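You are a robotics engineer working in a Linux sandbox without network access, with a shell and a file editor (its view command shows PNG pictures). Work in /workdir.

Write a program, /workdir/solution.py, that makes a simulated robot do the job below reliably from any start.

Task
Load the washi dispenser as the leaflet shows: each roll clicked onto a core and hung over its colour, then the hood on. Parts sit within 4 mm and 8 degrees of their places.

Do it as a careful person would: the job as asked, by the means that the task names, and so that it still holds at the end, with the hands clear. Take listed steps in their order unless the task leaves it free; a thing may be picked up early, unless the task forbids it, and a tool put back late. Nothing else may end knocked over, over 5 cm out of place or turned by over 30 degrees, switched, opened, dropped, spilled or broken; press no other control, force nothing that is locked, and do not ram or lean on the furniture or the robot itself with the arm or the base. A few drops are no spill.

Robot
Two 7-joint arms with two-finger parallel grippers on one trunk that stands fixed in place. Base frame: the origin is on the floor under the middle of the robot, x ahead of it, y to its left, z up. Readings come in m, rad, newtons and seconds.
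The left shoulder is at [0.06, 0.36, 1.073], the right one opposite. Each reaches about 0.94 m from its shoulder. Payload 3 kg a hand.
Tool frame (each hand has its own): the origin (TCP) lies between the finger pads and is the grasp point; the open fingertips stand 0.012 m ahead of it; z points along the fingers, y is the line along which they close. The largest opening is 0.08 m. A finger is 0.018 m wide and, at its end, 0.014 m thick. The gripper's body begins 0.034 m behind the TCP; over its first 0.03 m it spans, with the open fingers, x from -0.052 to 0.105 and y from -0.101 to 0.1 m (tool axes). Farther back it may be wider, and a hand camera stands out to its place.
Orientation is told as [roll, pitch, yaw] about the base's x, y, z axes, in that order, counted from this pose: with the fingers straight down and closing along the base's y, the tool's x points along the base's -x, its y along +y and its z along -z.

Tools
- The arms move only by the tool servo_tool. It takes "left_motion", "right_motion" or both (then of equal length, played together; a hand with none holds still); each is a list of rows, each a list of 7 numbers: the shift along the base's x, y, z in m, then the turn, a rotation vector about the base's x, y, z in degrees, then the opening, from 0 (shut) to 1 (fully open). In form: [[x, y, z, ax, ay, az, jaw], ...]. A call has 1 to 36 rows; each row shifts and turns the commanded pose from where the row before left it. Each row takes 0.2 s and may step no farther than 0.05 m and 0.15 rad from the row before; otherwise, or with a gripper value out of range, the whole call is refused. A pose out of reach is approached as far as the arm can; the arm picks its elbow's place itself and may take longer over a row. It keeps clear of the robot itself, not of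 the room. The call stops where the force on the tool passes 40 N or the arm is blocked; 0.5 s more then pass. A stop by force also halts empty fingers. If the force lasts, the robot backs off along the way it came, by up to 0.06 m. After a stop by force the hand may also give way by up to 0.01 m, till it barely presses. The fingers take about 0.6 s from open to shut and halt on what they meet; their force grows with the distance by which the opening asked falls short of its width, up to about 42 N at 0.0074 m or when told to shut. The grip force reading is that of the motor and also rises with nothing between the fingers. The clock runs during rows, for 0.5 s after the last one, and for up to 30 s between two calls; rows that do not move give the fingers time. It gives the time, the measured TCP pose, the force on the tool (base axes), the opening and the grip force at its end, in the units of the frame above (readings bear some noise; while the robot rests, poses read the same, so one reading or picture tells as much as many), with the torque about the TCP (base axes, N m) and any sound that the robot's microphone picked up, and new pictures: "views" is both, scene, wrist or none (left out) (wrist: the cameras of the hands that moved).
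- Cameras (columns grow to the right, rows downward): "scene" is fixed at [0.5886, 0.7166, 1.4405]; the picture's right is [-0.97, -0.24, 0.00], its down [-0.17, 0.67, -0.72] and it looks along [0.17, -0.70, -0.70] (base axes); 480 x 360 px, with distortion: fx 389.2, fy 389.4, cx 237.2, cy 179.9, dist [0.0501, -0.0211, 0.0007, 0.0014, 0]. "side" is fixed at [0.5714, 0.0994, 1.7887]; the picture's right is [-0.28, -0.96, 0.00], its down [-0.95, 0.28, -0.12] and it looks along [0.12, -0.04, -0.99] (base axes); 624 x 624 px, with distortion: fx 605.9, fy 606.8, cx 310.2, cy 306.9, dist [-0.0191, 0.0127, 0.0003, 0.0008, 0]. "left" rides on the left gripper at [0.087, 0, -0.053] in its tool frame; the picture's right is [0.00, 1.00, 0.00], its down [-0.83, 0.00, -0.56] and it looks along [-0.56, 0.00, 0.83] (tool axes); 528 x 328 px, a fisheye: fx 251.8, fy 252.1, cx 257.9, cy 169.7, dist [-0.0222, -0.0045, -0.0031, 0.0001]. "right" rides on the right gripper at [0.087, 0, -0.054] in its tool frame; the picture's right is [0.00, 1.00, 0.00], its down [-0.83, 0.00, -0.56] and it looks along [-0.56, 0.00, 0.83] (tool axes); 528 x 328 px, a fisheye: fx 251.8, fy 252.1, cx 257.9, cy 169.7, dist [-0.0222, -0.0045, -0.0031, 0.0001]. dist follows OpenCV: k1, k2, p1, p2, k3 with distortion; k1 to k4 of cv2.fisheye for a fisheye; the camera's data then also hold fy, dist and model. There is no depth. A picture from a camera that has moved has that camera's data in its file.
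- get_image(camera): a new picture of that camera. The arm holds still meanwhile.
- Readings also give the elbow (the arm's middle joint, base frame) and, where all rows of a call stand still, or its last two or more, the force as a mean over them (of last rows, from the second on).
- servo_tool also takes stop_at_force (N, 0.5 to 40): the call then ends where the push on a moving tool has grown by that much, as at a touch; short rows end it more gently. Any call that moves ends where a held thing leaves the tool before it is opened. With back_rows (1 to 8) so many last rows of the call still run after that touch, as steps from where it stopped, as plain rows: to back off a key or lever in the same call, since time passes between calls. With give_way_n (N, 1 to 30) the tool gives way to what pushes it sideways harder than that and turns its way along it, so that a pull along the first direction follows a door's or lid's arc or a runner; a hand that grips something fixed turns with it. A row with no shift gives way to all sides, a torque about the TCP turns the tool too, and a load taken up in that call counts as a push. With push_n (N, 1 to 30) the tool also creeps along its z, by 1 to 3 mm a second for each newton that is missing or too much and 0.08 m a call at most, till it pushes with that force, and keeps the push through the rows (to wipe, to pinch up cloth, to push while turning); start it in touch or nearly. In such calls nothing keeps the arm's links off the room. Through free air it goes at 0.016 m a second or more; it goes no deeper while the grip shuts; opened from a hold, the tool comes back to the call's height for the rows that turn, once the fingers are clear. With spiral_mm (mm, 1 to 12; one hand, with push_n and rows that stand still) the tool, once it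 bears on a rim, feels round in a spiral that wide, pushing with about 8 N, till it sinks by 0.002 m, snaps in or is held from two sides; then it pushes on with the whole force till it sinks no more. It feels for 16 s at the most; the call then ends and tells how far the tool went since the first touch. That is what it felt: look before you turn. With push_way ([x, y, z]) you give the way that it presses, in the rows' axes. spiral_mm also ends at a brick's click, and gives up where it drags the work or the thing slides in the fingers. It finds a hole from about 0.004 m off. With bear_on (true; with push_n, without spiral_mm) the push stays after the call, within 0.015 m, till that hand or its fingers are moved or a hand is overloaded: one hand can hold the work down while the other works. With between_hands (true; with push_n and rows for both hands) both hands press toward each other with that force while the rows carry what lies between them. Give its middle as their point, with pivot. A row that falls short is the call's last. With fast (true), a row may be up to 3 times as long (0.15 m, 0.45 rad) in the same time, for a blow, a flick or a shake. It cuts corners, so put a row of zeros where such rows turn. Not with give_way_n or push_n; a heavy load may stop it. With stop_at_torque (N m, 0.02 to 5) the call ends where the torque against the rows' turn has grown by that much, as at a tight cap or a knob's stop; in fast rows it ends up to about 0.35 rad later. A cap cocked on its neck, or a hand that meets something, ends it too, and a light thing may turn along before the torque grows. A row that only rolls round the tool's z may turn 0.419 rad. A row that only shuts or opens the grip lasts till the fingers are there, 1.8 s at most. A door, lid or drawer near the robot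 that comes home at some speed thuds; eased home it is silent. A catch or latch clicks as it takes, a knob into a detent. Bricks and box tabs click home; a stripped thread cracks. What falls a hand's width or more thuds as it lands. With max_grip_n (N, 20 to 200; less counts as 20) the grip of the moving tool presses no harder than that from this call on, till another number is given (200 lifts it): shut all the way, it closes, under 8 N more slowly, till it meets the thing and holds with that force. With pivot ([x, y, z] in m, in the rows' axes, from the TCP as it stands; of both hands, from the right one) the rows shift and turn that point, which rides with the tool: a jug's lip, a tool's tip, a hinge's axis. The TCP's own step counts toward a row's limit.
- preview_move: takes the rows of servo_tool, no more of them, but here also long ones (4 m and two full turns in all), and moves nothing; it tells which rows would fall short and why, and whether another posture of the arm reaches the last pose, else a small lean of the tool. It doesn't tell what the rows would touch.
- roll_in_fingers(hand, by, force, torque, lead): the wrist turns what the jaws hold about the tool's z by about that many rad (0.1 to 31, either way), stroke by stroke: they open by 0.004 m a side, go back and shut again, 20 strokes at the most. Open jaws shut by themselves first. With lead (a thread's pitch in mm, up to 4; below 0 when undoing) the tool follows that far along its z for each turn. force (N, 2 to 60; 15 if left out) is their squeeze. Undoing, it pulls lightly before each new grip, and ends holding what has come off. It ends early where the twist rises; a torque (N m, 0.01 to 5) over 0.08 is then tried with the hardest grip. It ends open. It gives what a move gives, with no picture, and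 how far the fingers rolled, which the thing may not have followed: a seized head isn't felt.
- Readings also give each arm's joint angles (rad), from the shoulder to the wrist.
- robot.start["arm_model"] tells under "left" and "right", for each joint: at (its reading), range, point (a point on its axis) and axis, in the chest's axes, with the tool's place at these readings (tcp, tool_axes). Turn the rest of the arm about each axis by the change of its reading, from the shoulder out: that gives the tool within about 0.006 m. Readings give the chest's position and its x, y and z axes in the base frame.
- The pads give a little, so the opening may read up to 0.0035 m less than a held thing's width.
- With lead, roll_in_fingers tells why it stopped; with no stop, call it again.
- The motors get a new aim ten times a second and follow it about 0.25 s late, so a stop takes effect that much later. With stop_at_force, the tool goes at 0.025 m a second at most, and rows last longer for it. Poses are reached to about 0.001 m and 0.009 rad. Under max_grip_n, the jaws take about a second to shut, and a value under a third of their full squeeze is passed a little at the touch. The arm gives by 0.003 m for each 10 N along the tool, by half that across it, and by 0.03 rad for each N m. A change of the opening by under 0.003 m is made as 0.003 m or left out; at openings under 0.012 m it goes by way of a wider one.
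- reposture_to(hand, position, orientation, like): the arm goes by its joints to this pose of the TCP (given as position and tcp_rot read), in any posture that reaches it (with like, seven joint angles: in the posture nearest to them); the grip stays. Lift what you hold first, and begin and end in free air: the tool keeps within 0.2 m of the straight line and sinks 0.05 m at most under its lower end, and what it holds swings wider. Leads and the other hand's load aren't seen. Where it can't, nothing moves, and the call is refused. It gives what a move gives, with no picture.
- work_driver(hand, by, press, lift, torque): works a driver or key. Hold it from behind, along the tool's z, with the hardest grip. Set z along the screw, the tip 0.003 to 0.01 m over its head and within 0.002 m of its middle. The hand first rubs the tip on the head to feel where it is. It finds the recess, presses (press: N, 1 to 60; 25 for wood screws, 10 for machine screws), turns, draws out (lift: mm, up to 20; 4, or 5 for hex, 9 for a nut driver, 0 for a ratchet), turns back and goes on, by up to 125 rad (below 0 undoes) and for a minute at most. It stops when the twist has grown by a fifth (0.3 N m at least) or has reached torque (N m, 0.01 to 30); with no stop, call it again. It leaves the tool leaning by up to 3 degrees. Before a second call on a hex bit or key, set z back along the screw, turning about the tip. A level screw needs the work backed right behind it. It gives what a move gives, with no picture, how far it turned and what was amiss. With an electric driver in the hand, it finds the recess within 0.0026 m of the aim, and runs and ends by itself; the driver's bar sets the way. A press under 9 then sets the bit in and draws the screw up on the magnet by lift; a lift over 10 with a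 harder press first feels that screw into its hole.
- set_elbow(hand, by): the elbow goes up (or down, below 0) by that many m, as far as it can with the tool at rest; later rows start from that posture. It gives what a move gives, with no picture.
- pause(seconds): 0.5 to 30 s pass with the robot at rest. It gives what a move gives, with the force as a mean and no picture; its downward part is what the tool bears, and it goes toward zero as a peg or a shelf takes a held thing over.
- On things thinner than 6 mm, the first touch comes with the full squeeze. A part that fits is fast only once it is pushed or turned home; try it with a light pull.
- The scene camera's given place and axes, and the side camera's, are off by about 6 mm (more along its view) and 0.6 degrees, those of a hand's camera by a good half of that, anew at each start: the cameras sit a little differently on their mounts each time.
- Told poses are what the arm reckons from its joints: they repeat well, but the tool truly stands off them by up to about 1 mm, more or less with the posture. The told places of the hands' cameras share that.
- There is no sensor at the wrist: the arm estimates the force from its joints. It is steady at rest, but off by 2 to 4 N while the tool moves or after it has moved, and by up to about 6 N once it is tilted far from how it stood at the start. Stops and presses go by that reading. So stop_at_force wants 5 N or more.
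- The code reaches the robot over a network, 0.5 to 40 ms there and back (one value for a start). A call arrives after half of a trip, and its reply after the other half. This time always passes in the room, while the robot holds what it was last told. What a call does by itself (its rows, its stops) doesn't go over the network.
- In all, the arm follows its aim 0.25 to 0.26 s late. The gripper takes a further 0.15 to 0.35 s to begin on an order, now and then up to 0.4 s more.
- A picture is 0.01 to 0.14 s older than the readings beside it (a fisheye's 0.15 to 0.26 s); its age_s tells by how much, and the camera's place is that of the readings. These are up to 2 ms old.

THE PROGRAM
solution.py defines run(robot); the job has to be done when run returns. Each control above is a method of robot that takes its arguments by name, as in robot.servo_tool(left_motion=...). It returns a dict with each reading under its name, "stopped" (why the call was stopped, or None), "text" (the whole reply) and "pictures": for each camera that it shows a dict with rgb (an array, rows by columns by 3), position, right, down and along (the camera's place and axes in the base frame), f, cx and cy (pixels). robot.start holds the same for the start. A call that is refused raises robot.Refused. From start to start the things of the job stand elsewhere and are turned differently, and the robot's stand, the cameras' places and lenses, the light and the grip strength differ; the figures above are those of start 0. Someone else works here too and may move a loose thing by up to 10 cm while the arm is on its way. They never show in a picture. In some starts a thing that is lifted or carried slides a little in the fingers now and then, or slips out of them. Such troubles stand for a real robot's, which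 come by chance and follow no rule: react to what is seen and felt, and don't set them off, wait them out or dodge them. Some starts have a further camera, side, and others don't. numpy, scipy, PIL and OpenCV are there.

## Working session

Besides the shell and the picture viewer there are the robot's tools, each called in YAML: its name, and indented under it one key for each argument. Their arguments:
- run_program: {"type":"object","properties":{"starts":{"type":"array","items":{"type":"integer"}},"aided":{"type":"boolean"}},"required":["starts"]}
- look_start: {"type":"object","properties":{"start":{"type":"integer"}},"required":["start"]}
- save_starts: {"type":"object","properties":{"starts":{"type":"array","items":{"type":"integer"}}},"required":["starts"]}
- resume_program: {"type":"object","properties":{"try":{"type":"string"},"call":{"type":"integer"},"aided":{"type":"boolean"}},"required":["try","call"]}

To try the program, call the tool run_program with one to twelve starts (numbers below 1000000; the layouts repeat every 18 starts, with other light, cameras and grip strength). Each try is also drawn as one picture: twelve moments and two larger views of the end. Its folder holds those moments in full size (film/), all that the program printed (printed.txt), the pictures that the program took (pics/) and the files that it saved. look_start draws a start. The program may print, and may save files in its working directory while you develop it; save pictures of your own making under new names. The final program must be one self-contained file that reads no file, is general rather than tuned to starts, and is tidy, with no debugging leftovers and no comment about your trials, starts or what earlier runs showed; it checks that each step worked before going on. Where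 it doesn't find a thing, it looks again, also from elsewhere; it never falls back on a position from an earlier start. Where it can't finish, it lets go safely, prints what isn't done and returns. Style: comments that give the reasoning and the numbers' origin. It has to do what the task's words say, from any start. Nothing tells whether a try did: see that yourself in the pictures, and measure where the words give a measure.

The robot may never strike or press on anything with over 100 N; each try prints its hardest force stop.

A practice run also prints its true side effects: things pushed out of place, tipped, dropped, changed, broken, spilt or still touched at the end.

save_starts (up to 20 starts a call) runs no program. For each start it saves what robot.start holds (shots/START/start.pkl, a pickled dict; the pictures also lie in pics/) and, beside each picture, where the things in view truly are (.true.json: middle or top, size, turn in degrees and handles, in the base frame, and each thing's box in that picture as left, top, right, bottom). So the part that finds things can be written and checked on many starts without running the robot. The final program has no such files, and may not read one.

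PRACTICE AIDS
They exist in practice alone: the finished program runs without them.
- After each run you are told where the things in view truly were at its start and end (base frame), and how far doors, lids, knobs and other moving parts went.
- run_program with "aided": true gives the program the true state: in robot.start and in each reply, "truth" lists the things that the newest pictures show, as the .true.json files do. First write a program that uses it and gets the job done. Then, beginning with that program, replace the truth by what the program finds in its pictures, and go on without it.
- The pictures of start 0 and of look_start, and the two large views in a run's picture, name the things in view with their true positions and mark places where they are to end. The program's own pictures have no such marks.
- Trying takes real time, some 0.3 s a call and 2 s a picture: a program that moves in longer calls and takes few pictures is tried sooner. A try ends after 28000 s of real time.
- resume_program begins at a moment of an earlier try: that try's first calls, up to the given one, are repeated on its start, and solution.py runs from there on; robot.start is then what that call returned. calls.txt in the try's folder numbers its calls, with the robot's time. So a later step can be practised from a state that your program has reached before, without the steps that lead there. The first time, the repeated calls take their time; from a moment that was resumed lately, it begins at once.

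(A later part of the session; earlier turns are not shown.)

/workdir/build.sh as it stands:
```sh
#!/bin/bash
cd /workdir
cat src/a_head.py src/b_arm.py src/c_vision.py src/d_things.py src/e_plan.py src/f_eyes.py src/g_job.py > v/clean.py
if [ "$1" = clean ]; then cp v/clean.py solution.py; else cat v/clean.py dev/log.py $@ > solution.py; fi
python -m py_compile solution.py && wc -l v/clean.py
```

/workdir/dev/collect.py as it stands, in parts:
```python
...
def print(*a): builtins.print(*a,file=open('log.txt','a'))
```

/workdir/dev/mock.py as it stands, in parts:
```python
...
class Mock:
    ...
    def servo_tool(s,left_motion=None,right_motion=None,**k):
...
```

run_program:
  starts: [2003,2006,2007,2009,2011,2012,2013,2016,2018,2019,2020,2022]
  aided: false

```text
start 2003: the program ran to its end; ended at 640 s after 350 calls; force stops 0; side effects: none; picture: runs/032_start2003/film.png
truly, at the start (base frame, m): tape core middle [0.39, 0.14, 0.79], turned 90.0 degrees; tape core middle [0.39, 0.218, 0.79], turned 90.0 degrees; tape core middle [0.39, 0.296, 0.79], turned 90.0 degrees; tape core middle [0.48, 0.14, 0.79], turned 90.0 degrees; tape core middle [0.48, 0.218, 0.79], turned 90.0 degrees; tape core middle [0.48, 0.296, 0.79], turned 90.0 degrees; dust hood middle [0.55, -0.025, 0.788], turned -90.0 degrees; red washi roll middle [0.629, -0.137, 0.747], turned 22.0 degrees; orange washi roll middle [0.322, -0.006, 0.756], turned -174.0 degrees; yellow washi roll middle [0.351, -0.092, 0.756], turned 40.0 degrees; green washi roll middle [0.48, -0.346, 0.756], turned 90.0 degrees; blue washi roll middle [0.345, -0.165, 0.756], turned 0.0 degrees; purple washi roll middle [0.35, 0.074, 0.756], turned -53.0 degrees; dispenser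 leaflet middle [0.822, -0.019, 0.873], turned -96.0 degrees; washi dispenser middle [0.44, -0.025, 0.772], turned -90.0 degrees; loading board middle [0.44, -0.025, 0.76], turned -90.0 degrees
truly, at the end (base frame, m): tape core middle [0.44, 0.021, 0.786], turned 179.0 degrees; tape core middle [0.44, -0.009, 0.786], turned 0.0 degrees; tape core middle [0.44, -0.072, 0.786], turned -180.0 degrees; tape core middle [0.441, 0.053, 0.786], turned -180.0 degrees; tape core middle [0.441, -0.04, 0.786], turned -180.0 degrees; tape core middle [0.44, -0.102, 0.786], turned 180.0 degrees; dust hood middle [0.441, -0.025, 0.795], turned -90.0 degrees; red washi roll middle [0.441, 0.053, 0.786], turned -180.0 degrees; orange washi roll middle [0.44, 0.021, 0.786], turned 179.0 degrees; yellow washi roll middle [0.44, -0.009, 0.786], turned 0.0 degrees; green washi roll middle [0.441, -0.04, 0.786], turned 180.0 degrees; blue washi roll middle [0.44, -0.072, 0.786], turned -180.0 degrees; purple washi roll middle [0.44, -0.102, 0.786], turned 0.0 degrees

start 2006: the program ran to its end; ended at 641 s after 340 calls; force stops 0; side effects: none; picture: runs/032_start2006/film.png
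truly, at the start (base frame, m): tape core middle [0.54, 0.14, 0.79], turned 90.0 degrees; tape core middle [0.54, 0.218, 0.79], turned 90.0 degrees; tape core middle [0.54, 0.296, 0.79], turned 90.0 degrees; tape core middle [0.63, 0.14, 0.79], turned 90.0 degrees; tape core middle [0.63, 0.218, 0.79], turned 90.0 degrees; tape core middle [0.63, 0.296, 0.79], turned 90.0 degrees; dust hood middle [0.742, -0.34, 0.785], turned 77.0 degrees; red washi roll middle [0.444, -0.36, 0.756], turned -149.0 degrees; orange washi roll middle [0.498, -0.027, 0.756], turned -34.0 degrees; yellow washi roll middle [0.757, -0.073, 0.753], turned 64.0 degrees; green washi roll middle [0.63, -0.346, 0.756], turned 90.0 degrees; blue washi roll middle [0.717, -0.187, 0.756], turned 11.0 degrees; purple washi roll middle [0.67, 0.062, 0.756], turned -178.0 degrees; washi dispenser middle [0.59, -0.025, 0.772], turned -90.0 degrees; loading board middle [0.59, -0.025, 0.76], turned -90.0 degrees; dispenser leaflet middle [0.913, -0.058, 0.873], turned -88.0 degrees
truly, at the end (base frame, m): tape core middle [0.59, 0.053, 0.786], turned 0.0 degrees; tape core middle [0.59, -0.009, 0.786], turned 0.0 degrees; tape core middle [0.589, -0.072, 0.786], turned 0.0 degrees; tape core middle [0.59, 0.021, 0.786], turned -180.0 degrees; tape core middle [0.59, -0.04, 0.786], turned 0.0 degrees; tape core middle [0.59, -0.102, 0.786], turned 0.0 degrees; dust hood middle [0.589, -0.025, 0.795], turned 90.0 degrees; red washi roll middle [0.59, 0.053, 0.786], turned -180.0 degrees; orange washi roll middle [0.59, 0.021, 0.786], turned 0.0 degrees; yellow washi roll middle [0.59, -0.009, 0.786], turned 0.0 degrees; green washi roll middle [0.59, -0.04, 0.786], turned 0.0 degrees; blue washi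 roll middle [0.589, -0.072, 0.786], turned 0.0 degrees; purple washi roll middle [0.59, -0.102, 0.786], turned 0.0 degrees

start 2007: the program ran to its end; ended at 601 s after 339 calls; force stops 0; side effects: none; picture: runs/032_start2007/film.png
truly, at the start (base frame, m): tape core middle [0.59, 0.14, 0.79], turned 90.0 degrees; tape core middle [0.59, 0.218, 0.79], turned 90.0 degrees; tape core middle [0.59, 0.296, 0.79], turned 90.0 degrees; tape core middle [0.68, 0.14, 0.79], turned 90.0 degrees; tape core middle [0.68, 0.218, 0.79], turned 90.0 degrees; tape core middle [0.68, 0.296, 0.79], turned 90.0 degrees; dust hood middle [0.778, 0.17, 0.788], turned -96.0 degrees; red washi roll middle [0.523, -0.091, 0.756], turned -132.0 degrees; orange washi roll middle [0.781, -0.027, 0.756], turned -7.0 degrees; yellow washi roll middle [0.638, -0.275, 0.756], turned 24.0 degrees; green washi roll middle [0.68, -0.346, 0.756], turned 90.0 degrees; blue washi roll middle [0.492, -0.193, 0.756], turned -178.0 degrees; purple washi roll middle [0.762, -0.092, 0.756], turned 82.0 degrees; washi dispenser middle [0.64, -0.025, 0.772], turned -90.0 degrees; loading board middle [0.64, -0.025, 0.76], turned -90.0 degrees
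truly, at the end (base frame, m): tape core middle [0.639, 0.052, 0.786], turned 0.0 degrees; tape core middle [0.639, 0.021, 0.786], turned -1.0 degrees; tape core middle [0.638, -0.04, 0.786], turned 0.0 degrees; tape core middle [0.638, -0.009, 0.786], turned 0.0 degrees; tape core middle [0.638, -0.103, 0.786], turned -1.0 degrees; tape core middle [0.638, -0.071, 0.786], turned 179.0 degrees; dust hood middle [0.639, -0.025, 0.795], turned -91.0 degrees; red washi roll middle [0.639, 0.052, 0.786], turned 180.0 degrees; orange washi roll middle [0.639, 0.021, 0.786], turned 179.0 degrees; yellow washi roll middle [0.638, -0.009, 0.786], turned 0.0 degrees; green washi roll middle [0.638, -0.04, 0.786], turned 0.0 degrees; blue washi roll middle [0.638, -0.071, 0.786], turned 179.0 degrees; purple washi roll middle [0.638, -0.103, 0.786], turned -1.0 degrees

start 2009: the program ran to its end; ended at 649 s after 349 calls; force stops 0; side effects: none; picture: runs/032_start2009/film.png
truly, at the start (base frame, m): tape core middle [0.59, 0.24, 0.79], turned 90.0 degrees; tape core middle [0.59, 0.318, 0.79], turned 90.0 degrees; tape core middle [0.59, 0.396, 0.79], turned 90.0 degrees; tape core middle [0.68, 0.24, 0.79], turned 90.0 degrees; tape core middle [0.68, 0.318, 0.79], turned 90.0 degrees; tape core middle [0.68, 0.396, 0.79], turned 90.0 degrees; dust hood middle [0.775, 0.171, 0.788], turned 76.0 degrees; red washi roll middle [0.511, 0.095, 0.756], turned 119.0 degrees; orange washi roll middle [0.762, -0.092, 0.756], turned 99.0 degrees; yellow washi roll middle [0.542, -0.219, 0.756], turned 80.0 degrees; green washi roll middle [0.68, -0.246, 0.756], turned 90.0 degrees; blue washi roll middle [0.553, 0.022, 0.756], turned 23.0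 degrees; purple washi roll middle [0.497, -0.089, 0.756], turned 45.0 degrees; washi dispenser middle [0.64, 0.075, 0.772], turned -90.0 degrees; loading board middle [0.64, 0.075, 0.76], turned -90.0 degrees
truly, at the end (base frame, m): tape core middle [0.639, 0.153, 0.786], turned -1.0 degrees; tape core middle [0.639, 0.09, 0.786], turned -1.0 degrees; tape core middle [0.638, -0.004, 0.786], turned 179.0 degrees; tape core middle [0.639, 0.121, 0.786], turned -1.0 degrees; tape core middle [0.638, 0.059, 0.786], turned -1.0 degrees; tape core middle [0.638, 0.028, 0.786], turned -1.0 degrees; dust hood middle [0.639, 0.074, 0.795], turned 89.0 degrees; red washi roll middle [0.639, 0.153, 0.786], turned -1.0 degrees; orange washi roll middle [0.639, 0.121, 0.786], turned -1.0 degrees; yellow washi roll middle [0.639, 0.09, 0.786], turned -1.0 degrees; green washi roll middle [0.638, 0.059, 0.786], turned -1.0 degrees; blue washi roll middle [0.638, 0.028, 0.786], turned -1.0 degrees; purple washi roll middle [0.638, -0.004, 0.786], turned 179.0 degrees

start 2011: the program ran to its end; ended at 646 s after 350 calls; force stops 0; side effects: none; picture: runs/032_start2011/film.png
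truly, at the start (base frame, m): tape core middle [0.49, 0.14, 0.79], turned 90.0 degrees; tape core middle [0.49, 0.218, 0.79], turned 90.0 degrees; tape core middle [0.49, 0.296, 0.79], turned 90.0 degrees; tape core middle [0.58, 0.14, 0.79], turned 90.0 degrees; tape core middle [0.58, 0.218, 0.79], turned 90.0 degrees; tape core middle [0.58, 0.296, 0.79], turned 90.0 degrees; dust hood middle [0.734, -0.112, 0.784], turned 89.0 degrees; red washi roll middle [0.505, -0.299, 0.756], turned 141.0 degrees; orange washi roll middle [0.453, 0.058, 0.756], turned 56.0 degrees; yellow washi roll middle [0.399, -0.195, 0.756], turned -151.0 degrees; green washi roll middle [0.58, -0.346, 0.756], turned 90.0 degrees; blue washi roll middle [0.401, -0.379, 0.756], turned 123.0 degrees; purple washi roll middle [0.616, -0.444, 0.747], turned -38.0 degrees; washi dispenser middle [0.54, -0.025, 0.772], turned -90.0 degrees; dispenser leaflet middle [0.929, 0.001, 0.873], turned -82.0 degrees; loading board middle [0.54, -0.025, 0.76], turned -90.0 degrees
truly, at the end (base frame, m): tape core middle [0.54, 0.02, 0.786], turned 0.0 degrees; tape core middle [0.54, -0.009, 0.786], turned 0.0 degrees; tape core middle [0.54, -0.072, 0.786], turned 0.0 degrees; tape core middle [0.54, 0.051, 0.786], turned 180.0 degrees; tape core middle [0.54, -0.041, 0.786], turned 0.0 degrees; tape core middle [0.54, -0.104, 0.786], turned 0.0 degrees; dust hood middle [0.54, -0.026, 0.795], turned 90.0 degrees; red washi roll middle [0.54, 0.051, 0.786], turned 0.0 degrees; orange washi roll middle [0.54, 0.02, 0.786], turned 0.0 degrees; yellow washi roll middle [0.54, -0.009, 0.786], turned -180.0 degrees; green washi roll middle [0.54, -0.041, 0.786], turned 0.0 degrees; blue washi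 roll middle [0.54, -0.072, 0.786], turned 0.0 degrees; purple washi roll middle [0.54, -0.104, 0.786], turned 180.0 degrees

start 2012: the program ran to its end; ended at 898 s after 438 calls; force stops 0; side effects: none; picture: runs/032_start2012/film.png
truly, at the start (base frame, m): tape core middle [0.69, 0.19, 0.79], turned 90.0 degrees; tape core middle [0.69, 0.268, 0.79], turned 90.0 degrees; tape core middle [0.69, 0.346, 0.79], turned 90.0 degrees; tape core middle [0.78, 0.19, 0.79], turned 90.0 degrees; tape core middle [0.78, 0.268, 0.79], turned 90.0 degrees; tape core middle [0.78, 0.346, 0.79], turned 90.0 degrees; dust hood middle [0.6, 0.019, 0.788], turned 99.0 degrees; red washi roll middle [0.811, -0.125, 0.756], turned 177.0 degrees; orange washi roll middle [0.72, -0.234, 0.756], turned -90.0 degrees; yellow washi roll middle [0.87, -0.257, 0.756], turned -128.0 degrees; green washi roll middle [0.78, -0.296, 0.756], turned 90.0 degrees; blue washi roll middle [0.627, -0.395, 0.747], turned -36.0 degrees; purple washi roll middle [0.649, -0.308, 0.756], turned 67.0 degrees; washi dispenser middle [0.74, 0.025, 0.772], turned -90.0 degrees; loading board middle [0.74, 0.025, 0.76], turned -90.0 degrees
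truly, at the end (base frame, m): tape core middle [0.739, 0.102, 0.786], turned 0.0 degrees; tape core middle [0.74, 0.04, 0.786], turned 0.0 degrees; tape core middle [0.74, -0.053, 0.786], turned -180.0 degrees; tape core middle [0.74, 0.07, 0.786], turned 0.0 degrees; tape core middle [0.74, 0.009, 0.786], turned 0.0 degrees; tape core middle [0.74, -0.022, 0.786], turned -180.0 degrees; dust hood middle [0.74, 0.025, 0.795], turned 90.0 degrees; red washi roll middle [0.739, 0.102, 0.786], turned -180.0 degrees; orange washi roll middle [0.74, 0.07, 0.786], turned 0.0 degrees; yellow washi roll middle [0.74, 0.04, 0.786], turned -180.0 degrees; green washi roll middle [0.74, 0.009, 0.786], turned -180.0 degrees; blue washi roll middle [0.74, -0.022, 0.786], turned 0.0 degrees; purple washi roll middle [0.74, -0.053, 0.786], turned -180.0 degrees

start 2013: the program ran to its end; ended at 593 s after 328 calls; force stops 0; side effects: none; picture: runs/032_start2013/film.png
truly, at the start (base frame, m): tape core middle [0.59, 0.24, 0.79], turned 90.0 degrees; tape core middle [0.59, 0.318, 0.79], turned 90.0 degrees; tape core middle [0.59, 0.396, 0.79], turned 90.0 degrees; tape core middle [0.68, 0.24, 0.79], turned 90.0 degrees; tape core middle [0.68, 0.318, 0.79], turned 90.0 degrees; tape core middle [0.68, 0.396, 0.79], turned 90.0 degrees; dust hood middle [0.537, 0.088, 0.788], turned 99.0 degrees; red washi roll middle [0.788, -0.089, 0.756], turned 92.0 degrees; orange washi roll middle [0.841, -0.191, 0.747], turned 99.0 degrees; yellow washi roll middle [0.531, -0.251, 0.756], turned 46.0 degrees; green washi roll middle [0.68, -0.246, 0.756], turned 90.0 degrees; blue washi roll middle [0.67, -0.158, 0.756], turned -50.0 degrees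; purple washi roll middle [0.611, -0.082, 0.756], turned -118.0 degrees; washi dispenser middle [0.64, 0.075, 0.772], turned -90.0 degrees; loading board middle [0.64, 0.075, 0.76], turned -90.0 degrees
truly, at the end (base frame, m): tape core middle [0.64, 0.122, 0.786], turned -180.0 degrees; tape core middle [0.641, 0.091, 0.786], turned 0.0 degrees; tape core middle [0.641, -0.003, 0.786], turned 180.0 degrees; tape core middle [0.641, 0.153, 0.786], turned 180.0 degrees; tape core middle [0.641, 0.06, 0.786], turned -180.0 degrees; tape core middle [0.64, 0.028, 0.786], turned 179.0 degrees; dust hood middle [0.64, 0.076, 0.795], turned 90.0 degrees; red washi roll middle [0.641, 0.153, 0.786], turned 180.0 degrees; orange washi roll middle [0.64, 0.122, 0.786], turned -180.0 degrees; yellow washi roll middle [0.641, 0.091, 0.786], turned 0.0 degrees; green washi roll middle [0.641, 0.06, 0.786], turned -180.0 degrees; blue washi roll middle [0.64, 0.028, 0.786], turned -1.0 degrees; purple washi roll middle [0.641, -0.003, 0.786], turned 0.0 degrees

start 2016: the program ran to its end; ended at 743 s after 406 calls; force stops 0; side effects: none; picture: runs/032_start2016/film.png
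truly, at the start (base frame, m): tape core middle [0.69, 0.24, 0.79], turned 90.0 degrees; tape core middle [0.69, 0.318, 0.79], turned 90.0 degrees; tape core middle [0.69, 0.396, 0.79], turned 90.0 degrees; tape core middle [0.78, 0.24, 0.79], turned 90.0 degrees; tape core middle [0.78, 0.318, 0.79], turned 90.0 degrees; tape core middle [0.78, 0.396, 0.79], turned 90.0 degrees; dust hood middle [0.878, 0.101, 0.788], turned 58.0 degrees; red washi roll middle [0.855, -0.088, 0.756], turned 124.0 degrees; orange washi roll middle [0.674, -0.352, 0.747], turned -109.0 degrees; yellow washi roll middle [0.776, -0.146, 0.756], turned -117.0 degrees; green washi roll middle [0.78, -0.246, 0.756], turned 90.0 degrees; blue washi roll middle [0.598, -0.209, 0.756], turned -77.0 degrees; purple washi roll middle [0.64, -0.013, 0.756], turned 176.0 degrees; washi dispenser middle [0.74, 0.075, 0.772], turned -90.0 degrees; loading board middle [0.74, 0.075, 0.76], turned -90.0 degrees
truly, at the end (base frame, m): tape core middle [0.738, 0.152, 0.786], turned 0.0 degrees; tape core middle [0.738, 0.091, 0.786], turned 0.0 degrees; tape core middle [0.738, -0.003, 0.786], turned 180.0 degrees; tape core middle [0.738, 0.121, 0.786], turned 0.0 degrees; tape core middle [0.738, 0.059, 0.786], turned 0.0 degrees; tape core middle [0.739, 0.028, 0.786], turned -180.0 degrees; dust hood middle [0.738, 0.075, 0.795], turned 90.0 degrees; red washi roll middle [0.738, 0.152, 0.786], turned 0.0 degrees; orange washi roll middle [0.738, 0.121, 0.786], turned -180.0 degrees; yellow washi roll middle [0.738, 0.091, 0.786], turned -180.0 degrees; green washi roll middle [0.738, 0.059, 0.786], turned -180.0 degrees; blue washi roll middle [0.739, 0.028, 0.786], turned 0.0 degrees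; purple washi roll middle [0.738, -0.003, 0.786], turned 180.0 degrees

start 2018: the program ran to its end; ended at 681 s after 371 calls; force stops 1, the hardest at 40 N; side effects: none; picture: runs/032_start2018/film.png
truly, at the start (base frame, m): tape core middle [0.59, 0.24, 0.79], turned 90.0 degrees; tape core middle [0.59, 0.318, 0.79], turned 90.0 degrees; tape core middle [0.59, 0.396, 0.79], turned 90.0 degrees; tape core middle [0.68, 0.24, 0.79], turned 90.0 degrees; tape core middle [0.68, 0.318, 0.79], turned 90.0 degrees; tape core middle [0.68, 0.396, 0.79], turned 90.0 degrees; dust hood middle [0.817, -0.132, 0.786], turned 84.0 degrees; red washi roll middle [0.77, 0.096, 0.756], turned 63.0 degrees; orange washi roll middle [0.549, -0.235, 0.756], turned 71.0 degrees; yellow washi roll middle [0.659, -0.177, 0.756], turned 22.0 degrees; green washi roll middle [0.68, -0.246, 0.756], turned 90.0 degrees; blue washi roll middle [0.56, 0.098, 0.756], turned -29.0 degrees; purple washi roll middle [0.602, -0.383, 0.747], turned 82.0 degrees; washi dispenser middle [0.64, 0.075, 0.772], turned -90.0 degrees; loading board middle [0.64, 0.075, 0.76], turned -90.0 degrees; dispenser leaflet middle [0.999, 0.041, 0.873], turned -91.0 degrees
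truly, at the end (base frame, m): tape core middle [0.64, 0.152, 0.786], turned 0.0 degrees; tape core middle [0.64, 0.09, 0.786], turned -180.0 degrees; tape core middle [0.64, -0.002, 0.786], turned 180.0 degrees; tape core middle [0.64, 0.122, 0.786], turned 0.0 degrees; tape core middle [0.639, 0.059, 0.786], turned 0.0 degrees; tape core middle [0.64, 0.028, 0.786], turned -180.0 degrees; dust hood middle [0.64, 0.074, 0.795], turned 90.0 degrees; red washi roll middle [0.64, 0.152, 0.786], turned 0.0 degrees; orange washi roll middle [0.64, 0.122, 0.786], turned -180.0 degrees; yellow washi roll middle [0.64, 0.09, 0.786], turned -180.0 degrees; green washi roll middle [0.639, 0.059, 0.786], turned 0.0 degrees; blue washi roll middle [0.64, 0.028, 0.786], turned 0.0 degrees; purple washi roll middle [0.64, -0.002, 0.786], turned 180.0 degrees

start 2019: the program ran to its end; ended at 614 s after 335 calls; force stops 0; side effects: none; picture: runs/032_start2019/film.png
truly, at the start (base frame, m): tape core middle [0.54, 0.14, 0.79], turned 90.0 degrees; tape core middle [0.54, 0.218, 0.79], turned 90.0 degrees; tape core middle [0.54, 0.296, 0.79], turned 90.0 degrees; tape core middle [0.63, 0.14, 0.79], turned 90.0 degrees; tape core middle [0.63, 0.218, 0.79], turned 90.0 degrees; tape core middle [0.63, 0.296, 0.79], turned 90.0 degrees; dust hood middle [0.464, 0.053, 0.788], turned -92.0 degrees; red washi roll middle [0.468, -0.204, 0.756], turned -81.0 degrees; orange washi roll middle [0.695, -0.168, 0.756], turned 65.0 degrees; yellow washi roll middle [0.52, -0.271, 0.756], turned -73.0 degrees; green washi roll middle [0.63, -0.346, 0.756], turned 90.0 degrees; blue washi roll middle [0.696, -0.243, 0.756], turned -23.0 degrees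; purple washi roll middle [0.61, -0.483, 0.747], turned 175.0 degrees; washi dispenser middle [0.59, -0.025, 0.772], turned -90.0 degrees; loading board middle [0.59, -0.025, 0.76], turned -90.0 degrees; dispenser leaflet middle [0.931, -0.05, 0.873], turned -71.0 degrees
truly, at the end (base frame, m): tape core middle [0.59, -0.009, 0.786], turned 180.0 degrees; tape core middle [0.59, -0.041, 0.786], turned 0.0 degrees; tape core middle [0.59, -0.072, 0.786], turned -180.0 degrees; tape core middle [0.59, 0.052, 0.786], turned -180.0 degrees; tape core middle [0.59, 0.021, 0.786], turned 180.0 degrees; tape core middle [0.59, -0.103, 0.786], turned 180.0 degrees; dust hood middle [0.59, -0.026, 0.795], turned -90.0 degrees; red washi roll middle [0.59, 0.052, 0.786], turned 0.0 degrees; orange washi roll middle [0.59, 0.021, 0.786], turned 180.0 degrees; yellow washi roll middle [0.59, -0.009, 0.786], turned 0.0 degrees; green washi roll middle [0.59, -0.041, 0.786], turned 0.0 degrees; blue washi roll middle [0.59, -0.072, 0.786], turned 0.0 degrees; purple washi roll middle [0.59, -0.103, 0.786], turned 0.0 degrees

start 2020: the program ran to its end; ended at 743 s after 394 calls; force stops 0; side effects: none; picture: runs/032_start2020/film.png
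truly, at the start (base frame, m): tape core middle [0.69, 0.24, 0.79], turned 90.0 degrees; tape core middle [0.69, 0.318, 0.79], turned 90.0 degrees; tape core middle [0.69, 0.396, 0.79], turned 90.0 degrees; tape core middle [0.78, 0.24, 0.79], turned 90.0 degrees; tape core middle [0.78, 0.318, 0.79], turned 90.0 degrees; tape core middle [0.78, 0.396, 0.79], turned 90.0 degrees; dust hood middle [0.874, 0.074, 0.788], turned 99.0 degrees; red washi roll middle [0.672, -0.181, 0.756], turned -26.0 degrees; orange washi roll middle [0.626, -0.096, 0.756], turned 109.0 degrees; yellow washi roll middle [0.623, -0.354, 0.747], turned 58.0 degrees; green washi roll middle [0.78, -0.246, 0.756], turned 90.0 degrees; blue washi roll middle [0.828, -0.365, 0.747], turned 65.0 degrees; purple washi roll middle [0.882, -0.246, 0.756], turned -139.0 degrees; washi dispenser middle [0.74, 0.075, 0.772], turned -90.0 degrees; loading board middle [0.74, 0.075, 0.76], turned -90.0 degrees
truly, at the end (base frame, m): tape core middle [0.738, 0.153, 0.786], turned 1.0 degrees; tape core middle [0.738, 0.091, 0.786], turned 0.0 degrees; tape core middle [0.738, -0.002, 0.786], turned -180.0 degrees; tape core middle [0.738, 0.122, 0.786], turned 1.0 degrees; tape core middle [0.738, 0.06, 0.786], turned 0.0 degrees; tape core middle [0.738, 0.029, 0.786], turned -180.0 degrees; dust hood middle [0.739, 0.076, 0.795], turned 90.0 degrees; red washi roll middle [0.738, 0.153, 0.786], turned -179.0 degrees; orange washi roll middle [0.738, 0.122, 0.786], turned -179.0 degrees; yellow washi roll middle [0.738, 0.091, 0.786], turned 0.0 degrees; green washi roll middle [0.738, 0.06, 0.786], turned 0.0 degrees; blue washi roll middle [0.738, 0.029, 0.786], turned -180.0 degrees;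 purple washi roll middle [0.738, -0.002, 0.786], turned 0.0 degrees

start 2022: the program ran to its end; ended at 859 s after 458 calls; force stops 1, the hardest at 40 N; side effects: none; picture: runs/032_start2022/film.png
truly, at the start (base frame, m): tape core middle [0.59, 0.14, 0.79], turned 90.0 degrees; tape core middle [0.59, 0.218, 0.79], turned 90.0 degrees; tape core middle [0.59, 0.296, 0.79], turned 90.0 degrees; tape core middle [0.68, 0.14, 0.79], turned 90.0 degrees; tape core middle [0.68, 0.218, 0.79], turned 90.0 degrees; tape core middle [0.68, 0.296, 0.79], turned 90.0 degrees; dust hood middle [0.756, 0.265, 0.788], turned 89.0 degrees; red washi roll middle [0.523, -0.197, 0.756], turned 17.0 degrees; orange washi roll middle [0.729, -0.13, 0.756], turned -27.0 degrees; yellow washi roll middle [0.816, -0.429, 0.747], turned -89.0 degrees; green washi roll middle [0.68, -0.346, 0.756], turned 90.0 degrees; blue washi roll middle [0.772, -0.344, 0.756], turned 173.0 degrees; purple washi roll middle [0.791, -0.208, 0.756], turned 124.0 degrees; washi dispenser middle [0.64, -0.025, 0.772], turned -90.0 degrees; loading board middle [0.64, -0.025, 0.76], turned -90.0 degrees
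truly, at the end (base frame, m): tape core middle [0.639, 0.053, 0.786], turned 0.0 degrees; tape core middle [0.639, 0.021, 0.786], turned 0.0 degrees; tape core middle [0.64, -0.041, 0.786], turned 0.0 degrees; tape core middle [0.64, -0.009, 0.786], turned 0.0 degrees; tape core middle [0.64, -0.072, 0.786], turned 0.0 degrees; tape core middle [0.64, -0.103, 0.786], turned 0.0 degrees; dust hood middle [0.64, -0.025, 0.795], turned 90.0 degrees; red washi roll middle [0.639, 0.053, 0.786], turned 0.0 degrees; orange washi roll middle [0.639, 0.021, 0.786], turned 0.0 degrees; yellow washi roll middle [0.64, -0.009, 0.786], turned 180.0 degrees; green washi roll middle [0.64, -0.041, 0.786], turned 0.0 degrees; blue washi roll middle [0.64, -0.072, 0.786], turned -180.0 degrees; purple washi roll middle [0.64, -0.103, 0.786], turned 0.0 degrees
```

```bash
cd /workdir && cmp solution.py runs/032_start2022/solution.py && echo "final file is the tested one"; cat runs/032_start*/printed.txt | wc -c; python3 - <<'EOF'
for s in (2022,2018):
    L=[l.split() for l in open(f'/workdir/runs/032_start{s}/calls.txt')]
    segs=[];n0=0
    for n,t,_,name in L:
        if name=='get_image': segs.append(f"{n}:{n0}");n0=0
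        else: n0+=1
    print(s,' '.join(segs[15:]))
EOF
```

```text
final file is the tested one
0
2022 45:4 58:12 63:4 71:7 76:4 82:5 84:1 89:4 100:10 105:4 114:8 119:4 125:5 131:5 137:5 146:8 151:4 162:10 167:4 173:5 177:3 183:5 192:8 197:4 208:10 213:4 219:5 223:3 228:4 237:8 242:4 253:10 258:4 264:5 270:5 275:4 286:10 295:8 297:1 299:1 301:1 306:4 313:6 318:4 322:3 326:3 330:3 334:3 338:3 348:9 350:1 355:4 359:3 363:3 367:3 371:3 375:3 385:9 390:4 394:3 402:7 408:5 417:8 422:4 428:5 430:1 432:1 438:5 440:1 442:1 447:4 454:6 456:1
2018 45:4 58:12 63:4 71:7 76:4 82:5 88:5 90:1 95:4 104:8 109:4 116:6 121:4 127:5 129:1 134:4 147:12 152:4 161:8 170:8 172:1 174:1 177:2 182:4 188:5 194:5 200:5 205:4 214:8 220:5 227:6 232:4 238:5 242:3 247:4 258:10 263:4 270:6 275:4 281:5 285:3 287:1 292:4 303:10 309:5 318:8 323:4 330:6 335:4 341:5 343:1 345:1 351:5 353:1 355:1 360:4 367:6 369:1
```

View /workdir/runs/032_start2022/film.png

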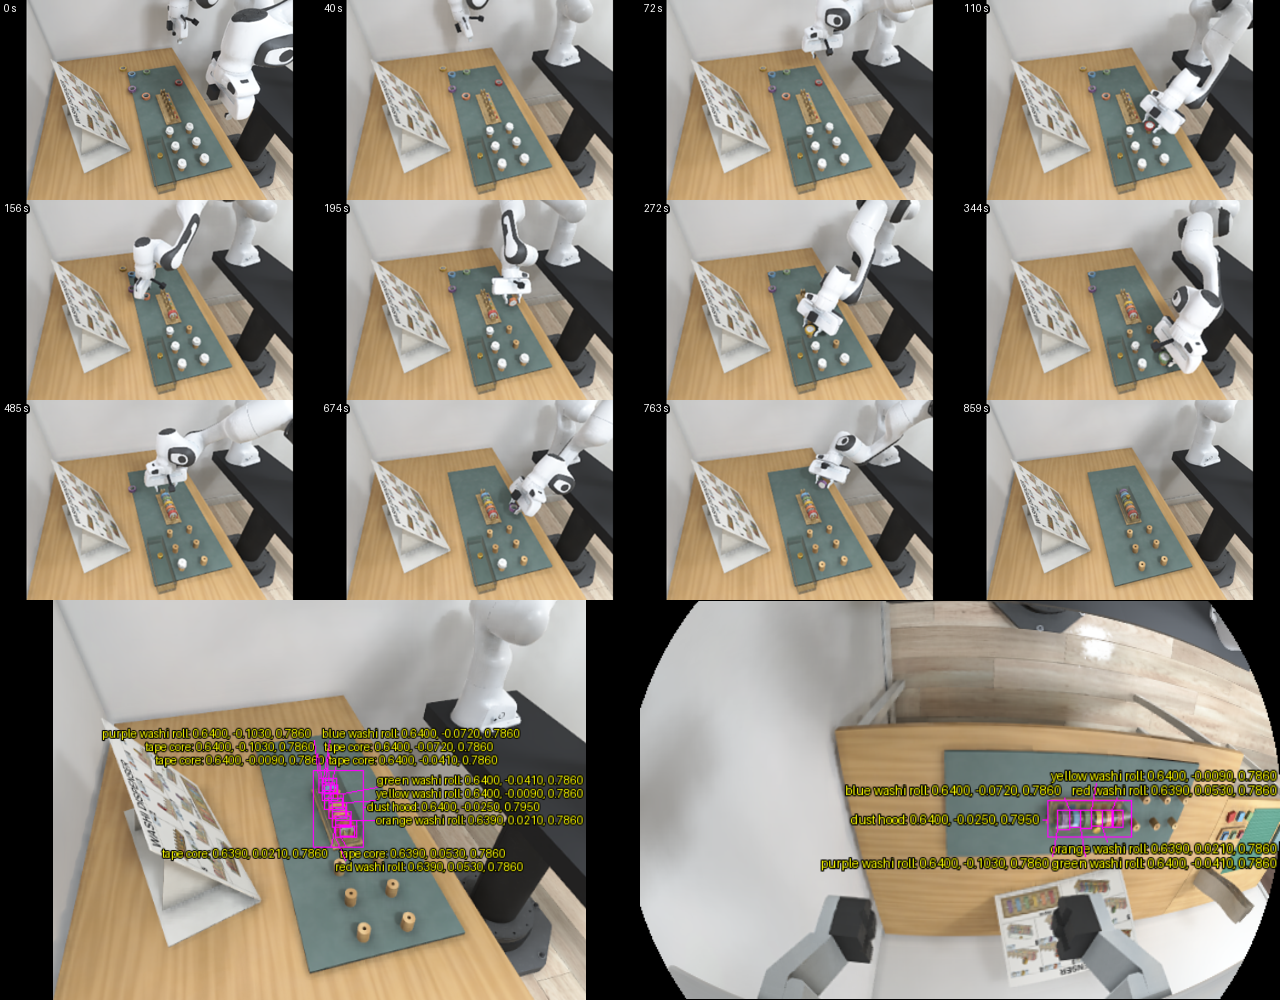

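```bash
cd /workdir && python3 - <<'EOF'
import glob,cv2,numpy as np
d='runs/032_start2022/pics/'
ims=[]
for n in (275,286,295,301,306,313,318,322,338,350,355,394):
    f=glob.glob(d+f'{n:03d}_*.png')[0]
    im=cv2.imread(f); cv2.putText(im,f.split('/')[-1],(5,20),0,0.7,(0,0,255),2); ims.append(im)
cv2.imwrite('v/m2022.png',np.vstack([np.hstack(ims[i:i+3]) for i in range(0,12,3)]))
L=[l.split() for l in open('runs/032_start2022/calls.txt')]
t0=0;o=[]
for n,t,_,name in L:
    if 270<=int(n)<=402: o.append(f'[{n}]\n' if name=='get_image' else ('R' if name[0]=='r' else '')+'%.1f'%(float(t)-t0))
    t0=float(t)
print(' '.join(o))
EOF
```

```text
Traceback (most recent call last):
  File "<stdin>", line 5, in <module>
IndexError: list index out of range
```

View /workdir/v/m2022.png

```text
The path /workdir/v/m2022.png does not exist. Please provide a valid path.
```

```bash
cd /workdir && ls runs/032_start2022/pics | grep png | tr '\n' ' ' | cut -c1-1800; python3 - <<'EOF'
L=[l.split() for l in open('/workdir/runs/032_start2022/calls.txt')]
t0=0;o=[]
for n,t,_,name in L:
    if 270<=int(n)<=402: o.append(f'[{n}]' if name=='get_image' else ('R' if name[0]=='r' else '')+'%.1f'%(float(t)-t0))
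    t0=float(t)
print();print(' '.join(o))
EOF
```

```text
000_left.png 000_right.png 000_scene.png 000_side.png 003_left.png 004_right.png 010_left.png 012_left.png 015_left.png 017_left.png 020_left.png 022_left.png 030_right.png 032_right.png 035_right.png 037_right.png 040_right.png 042_right.png 050_left.png 057_left.png 073_right.png 080_right.png 090_right.png 096_right.png 103_right.png 105_right.png 112_right.png 124_right.png 130_right.png 141_left.png 147_left.png 153_left.png 160_right.png 167_right.png 177_right.png 183_right.png 195_left.png 201_left.png 207_left.png 212_right.png 218_right.png 228_right.png 234_right.png 245_left.png 251_left.png 257_left.png 262_right.png 267_right.png 277_right.png 282_right.png 294_left.png 299_left.png 306_left.png 312_right.png 318_right.png 329_left.png 339_left.png 341_left.png 343_left.png 346_left.png 351_left.png 359_left.png 364_left.png 368_left.png 372_left.png 376_left.png 380_left.png 384_left.png 395_left.png 397_left.png 402_left.png 407_left.png 411_left.png 415_left.png 419_left.png 423_left.png 434_left.png 439_left.png 443_left.png 451_left.png 458_left.png 467_right.png 472_right.png 478_right.png 481_right.png 483_right.png 489_left.png 491_left.png 493_left.png 498_left.png 506_left.png 508_left.png 

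[270] 1.5 1.5 1.8 3.6 [275] 1.6 1.4 1.2 1.2 1.3 2.5 R2.5 1.2 R3.8 1.9 [286] 1.2 1.6 1.8 5.4 1.2 0.9 1.4 2.5 [295] 3.3 [297] 4.2 [299] 18.4 [301] 1.5 1.5 1.1 3.2 [306] 1.4 1.4 1.4 1.2 1.3 16.5 [313] 1.3 1.5 1.9 6.9 [318] 1.5 1.0 1.3 [322] 1.5 1.0 1.3 [326] 1.5 1.0 1.3 [330] 1.5 1.1 1.3 [334] 1.5 1.1 1.3 [338] 1.5 1.2 6.7 1.4 1.9 1.2 1.2 1.3 1.9 [348] 2.5 [350] 1.2 1.6 1.6 6.0 [355] 1.5 1.1 1.6 [359] 1.5 1.1 1.6 [363] 1.5 1.1 1.6 [367] 1.5 1.1 1.6 [371] 1.5 1.1 1.6 [375] 1.5 1.1 6.4 1.1 1.9 1.3 1.3 1.4 13.4 [385] 1.5 1.5 1.7 6.0 [390] 1.5 1.0 1.4 [394] 1.5 1.2 3.8 1.5 0.9 1.4 5.7 [402]
```

```bash
cd /workdir && python3 - <<'EOF'
import glob,cv2,numpy as np
d='runs/032_start2022/pics/'
ims=[]
for n in (329,339,351,359,364,368,384,402,407,434,439,443):
    f=glob.glob(d+f'{n:03d}_*.png')[0]
    im=cv2.imread(f); cv2.putText(im,f.split('/')[-1],(5,20),0,0.7,(0,0,255),2); ims.append(im)
cv2.imwrite('v/m2022.png',np.vstack([np.hstack(ims[i:i+3]) for i in range(0,12,3)]))
EOF
```

```text
(no output)
```

View /workdir/v/m2022.png

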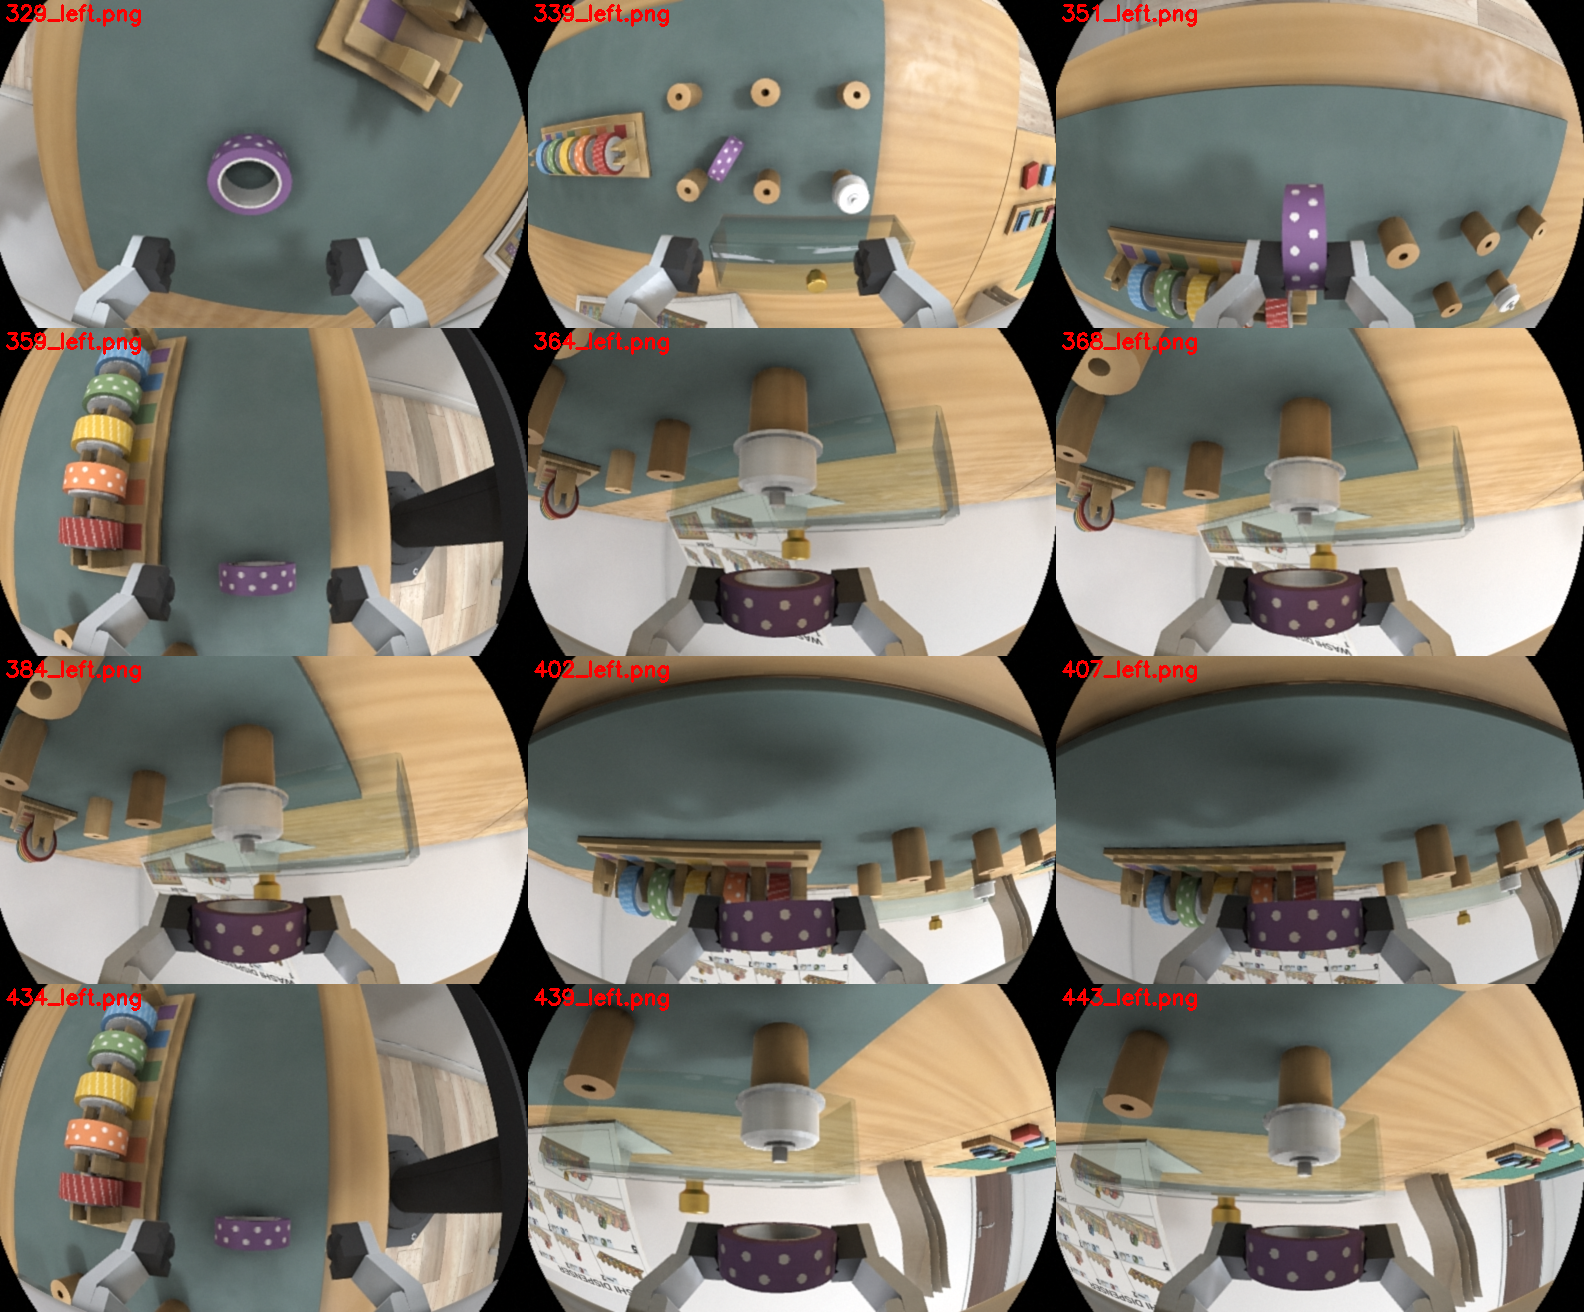

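```bash
cd /workdir && cat > solution.py <<'EOF'
import numpy as np
def run(robot):
    def show(r):
        print([l for l in r["text"].split("\n") if l.startswith(("left_position", "left_tcp", "left_ft", "left_mean", "stop", "heard", "hardest"))])
    show(robot.start)
    for force in (6, 6):
        show(robot.servo_tool(left_motion=[[0, 0, -0.006, 0, 0, 0, 0]], stop_at_force=force))
EOF
```

```text
(no output)
```

resume_program:
  try: "032_start2022"
  call: 320

```text
start 2022: the program ran to its end; ended at 623 s after 2 calls; force stops 1, the hardest at 40 N; side effects: washi roll5 is still touched; picture: runs/033_start2022/film.png
truly, at the start (base frame, m): tape core middle [0.59, 0.14, 0.79], turned 90.0 degrees; tape core middle [0.59, 0.218, 0.79], turned 90.0 degrees; tape core middle [0.59, 0.296, 0.79], turned 90.0 degrees; tape core middle [0.68, 0.14, 0.79], turned 90.0 degrees; tape core middle [0.68, 0.218, 0.79], turned 90.0 degrees; tape core middle [0.68, 0.296, 0.79], turned 90.0 degrees; dust hood middle [0.756, 0.265, 0.788], turned 89.0 degrees; red washi roll middle [0.523, -0.197, 0.756], turned 17.0 degrees; orange washi roll middle [0.729, -0.13, 0.756], turned -27.0 degrees; yellow washi roll middle [0.816, -0.429, 0.747], turned -89.0 degrees; green washi roll middle [0.68, -0.346, 0.756], turned 90.0 degrees; blue washi roll middle [0.772, -0.344, 0.756], turned 173.0 degrees; purple washi roll middle [0.791, -0.208, 0.756], turned 124.0 degrees; washi dispenser middle [0.64, -0.025, 0.772], turned -90.0 degrees; loading board middle [0.64, -0.025, 0.76], turned -90.0 degrees
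truly, at the end (base frame, m): tape core middle [0.639, 0.053, 0.786], turned 0.0 degrees; tape core middle [0.639, 0.021, 0.786], turned 0.0 degrees; tape core middle [0.64, -0.041, 0.786], turned 0.0 degrees; tape core middle [0.64, -0.009, 0.786], turned 0.0 degrees; tape core middle [0.64, -0.072, 0.786], turned 0.0 degrees; tape core middle [0.679, 0.296, 0.79], turned 90.0 degrees; dust hood middle [0.755, 0.265, 0.788], turned 89.0 degrees; red washi roll middle [0.639, 0.053, 0.786], turned 0.0 degrees; orange washi roll middle [0.639, 0.021, 0.786], turned 0.0 degrees; yellow washi roll middle [0.64, -0.009, 0.786], turned 180.0 degrees; green washi roll middle [0.64, -0.041, 0.786], turned 0.0 degrees; blue washi roll middle [0.64, -0.072, 0.786], turned -180.0 degrees; purple washi roll middle [0.673, 0.3, 0.807], turned 26.0 degrees; loading board middle [0.639, -0.025, 0.76], turned -90.0 degrees; washi dispenser middle [0.639, -0.025, 0.772], turned -90.0 degrees; ink pad block middle [0.76, 0.722, 0.752], turned -90.0 degrees
['left_position: [0.6692, 0.3013, 0.8098]', 'left_tcp_rot: [0.005, -0.74, -0.529]', 'left_ft_force: [-3.0, 0.5, -0.7]', 'left_ft_torque: [0.06, -0.35, -0.03]', 'stops so far: 1, the hardest at 40 N', "stopped in row 1 (left hand): the force on the tool changed by as much as was asked; the commanded pose now lies on the row's line, as far along as the tool got"]
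['left_position: [0.6692, 0.3013, 0.8097]', 'left_tcp_rot: [0.006, -0.739, -0.527]', 'left_ft_force: [-2.3, -1.1, 1.0]', 'left_ft_torque: [0.29, -0.22, -0.04]', 'stops so far: 1, the hardest at 40 N', "stopped in row 1 (left hand): the force on the tool changed by as much as was asked; the commanded pose now lies on the row's line, as far along as the tool got"]
['left_position: [0.6691, 0.3013, 0.8096]', 'left_tcp_rot: [0.004, -0.739, -0.527]', 'left_ft_force: [-2.2, -0.6, 1.6]', 'left_ft_torque: [0.2, -0.23, -0.02]', 'stops so far: 1, the hardest at 40 N', "stopped in row 1 (left hand): the force on the tool changed by as much as was asked; the commanded pose now lies on the row's line, as far along as the tool got"]
```

resume_program:
  try: "032_start2022"
  call: 357

```text
start 2022: the program ran to its end; ended at 674 s after 2 calls; force stops 0; side effects: washi board is still touched; washi roll5 is still touched; picture: runs/034_start2022/film.png
truly, at the start (base frame, m): tape core middle [0.59, 0.14, 0.79], turned 90.0 degrees; tape core middle [0.59, 0.218, 0.79], turned 90.0 degrees; tape core middle [0.59, 0.296, 0.79], turned 90.0 degrees; tape core middle [0.68, 0.14, 0.79], turned 90.0 degrees; tape core middle [0.68, 0.218, 0.79], turned 90.0 degrees; tape core middle [0.68, 0.296, 0.79], turned 90.0 degrees; dust hood middle [0.756, 0.265, 0.788], turned 89.0 degrees; red washi roll middle [0.523, -0.197, 0.756], turned 17.0 degrees; orange washi roll middle [0.729, -0.13, 0.756], turned -27.0 degrees; yellow washi roll middle [0.816, -0.429, 0.747], turned -89.0 degrees; green washi roll middle [0.68, -0.346, 0.756], turned 90.0 degrees; blue washi roll middle [0.772, -0.344, 0.756], turned 173.0 degrees; purple washi roll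 middle [0.791, -0.208, 0.756], turned 124.0 degrees; washi dispenser middle [0.64, -0.025, 0.772], turned -90.0 degrees; loading board middle [0.64, -0.025, 0.76], turned -90.0 degrees
truly, at the end (base frame, m): tape core middle [0.639, 0.053, 0.786], turned 0.0 degrees; tape core middle [0.639, 0.021, 0.786], turned 0.0 degrees; tape core middle [0.64, -0.041, 0.786], turned 0.0 degrees; tape core middle [0.64, -0.009, 0.786], turned 0.0 degrees; tape core middle [0.64, -0.072, 0.786], turned 0.0 degrees; tape core middle [0.678, 0.296, 0.79], turned 88.0 degrees; dust hood middle [0.755, 0.265, 0.788], turned 89.0 degrees; red washi roll middle [0.639, 0.053, 0.786], turned 0.0 degrees; orange washi roll middle [0.639, 0.021, 0.786], turned 0.0 degrees; yellow washi roll middle [0.64, -0.009, 0.786], turned 180.0 degrees; green washi roll middle [0.64, -0.041, 0.786], turned 0.0 degrees; blue washi roll middle [0.64, -0.072, 0.786], turned -180.0 degrees; purple washi roll middle [0.532, 0.054, 0.765], turned 55.0 degrees; loading board middle [0.639, -0.025, 0.76], turned -90.0 degrees; washi dispenser middle [0.639, -0.025, 0.772], turned -90.0 degrees
['left_position: [0.5344, 0.0534, 0.7657]', 'left_tcp_rot: [0.061, -0.564, -0.033]', 'left_ft_force: [-2.0, 0.2, -0.3]', 'left_ft_torque: [0.17, -0.15, -0.11]', 'stops so far: 1, the hardest at 40 N', "stopped in row 1 (left hand): the force on the tool changed by as much as was asked; the commanded pose now lies on the row's line, as far along as the tool got"]
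['left_position: [0.5342, 0.0534, 0.7657]', 'left_tcp_rot: [0.061, -0.564, -0.033]', 'left_ft_force: [-2.2, -0.5, 0.1]', 'left_ft_torque: [0.28, -0.07, -0.11]', 'stops so far: 1, the hardest at 40 N', "stopped in row 1 (left hand): the force on the tool changed by as much as was asked; the commanded pose now lies on the row's line, as far along as the tool got"]
['left_position: [0.5342, 0.0533, 0.7657]', 'left_tcp_rot: [0.061, -0.565, -0.033]', 'left_ft_force: [-2.7, -0.5, -0.6]', 'left_ft_torque: [0.25, -0.19, -0.07]', 'stops so far: 1, the hardest at 40 N', "stopped in row 1 (left hand): the force on the tool changed by as much as was asked; the commanded pose now lies on the row's line, as far along as the tool got"]
```

```bash
cd /workdir && mkdir -p v/bak6 && cp src/*.py v/bak6/ && ./build.sh
```

```text
1697 v/clean.py
```

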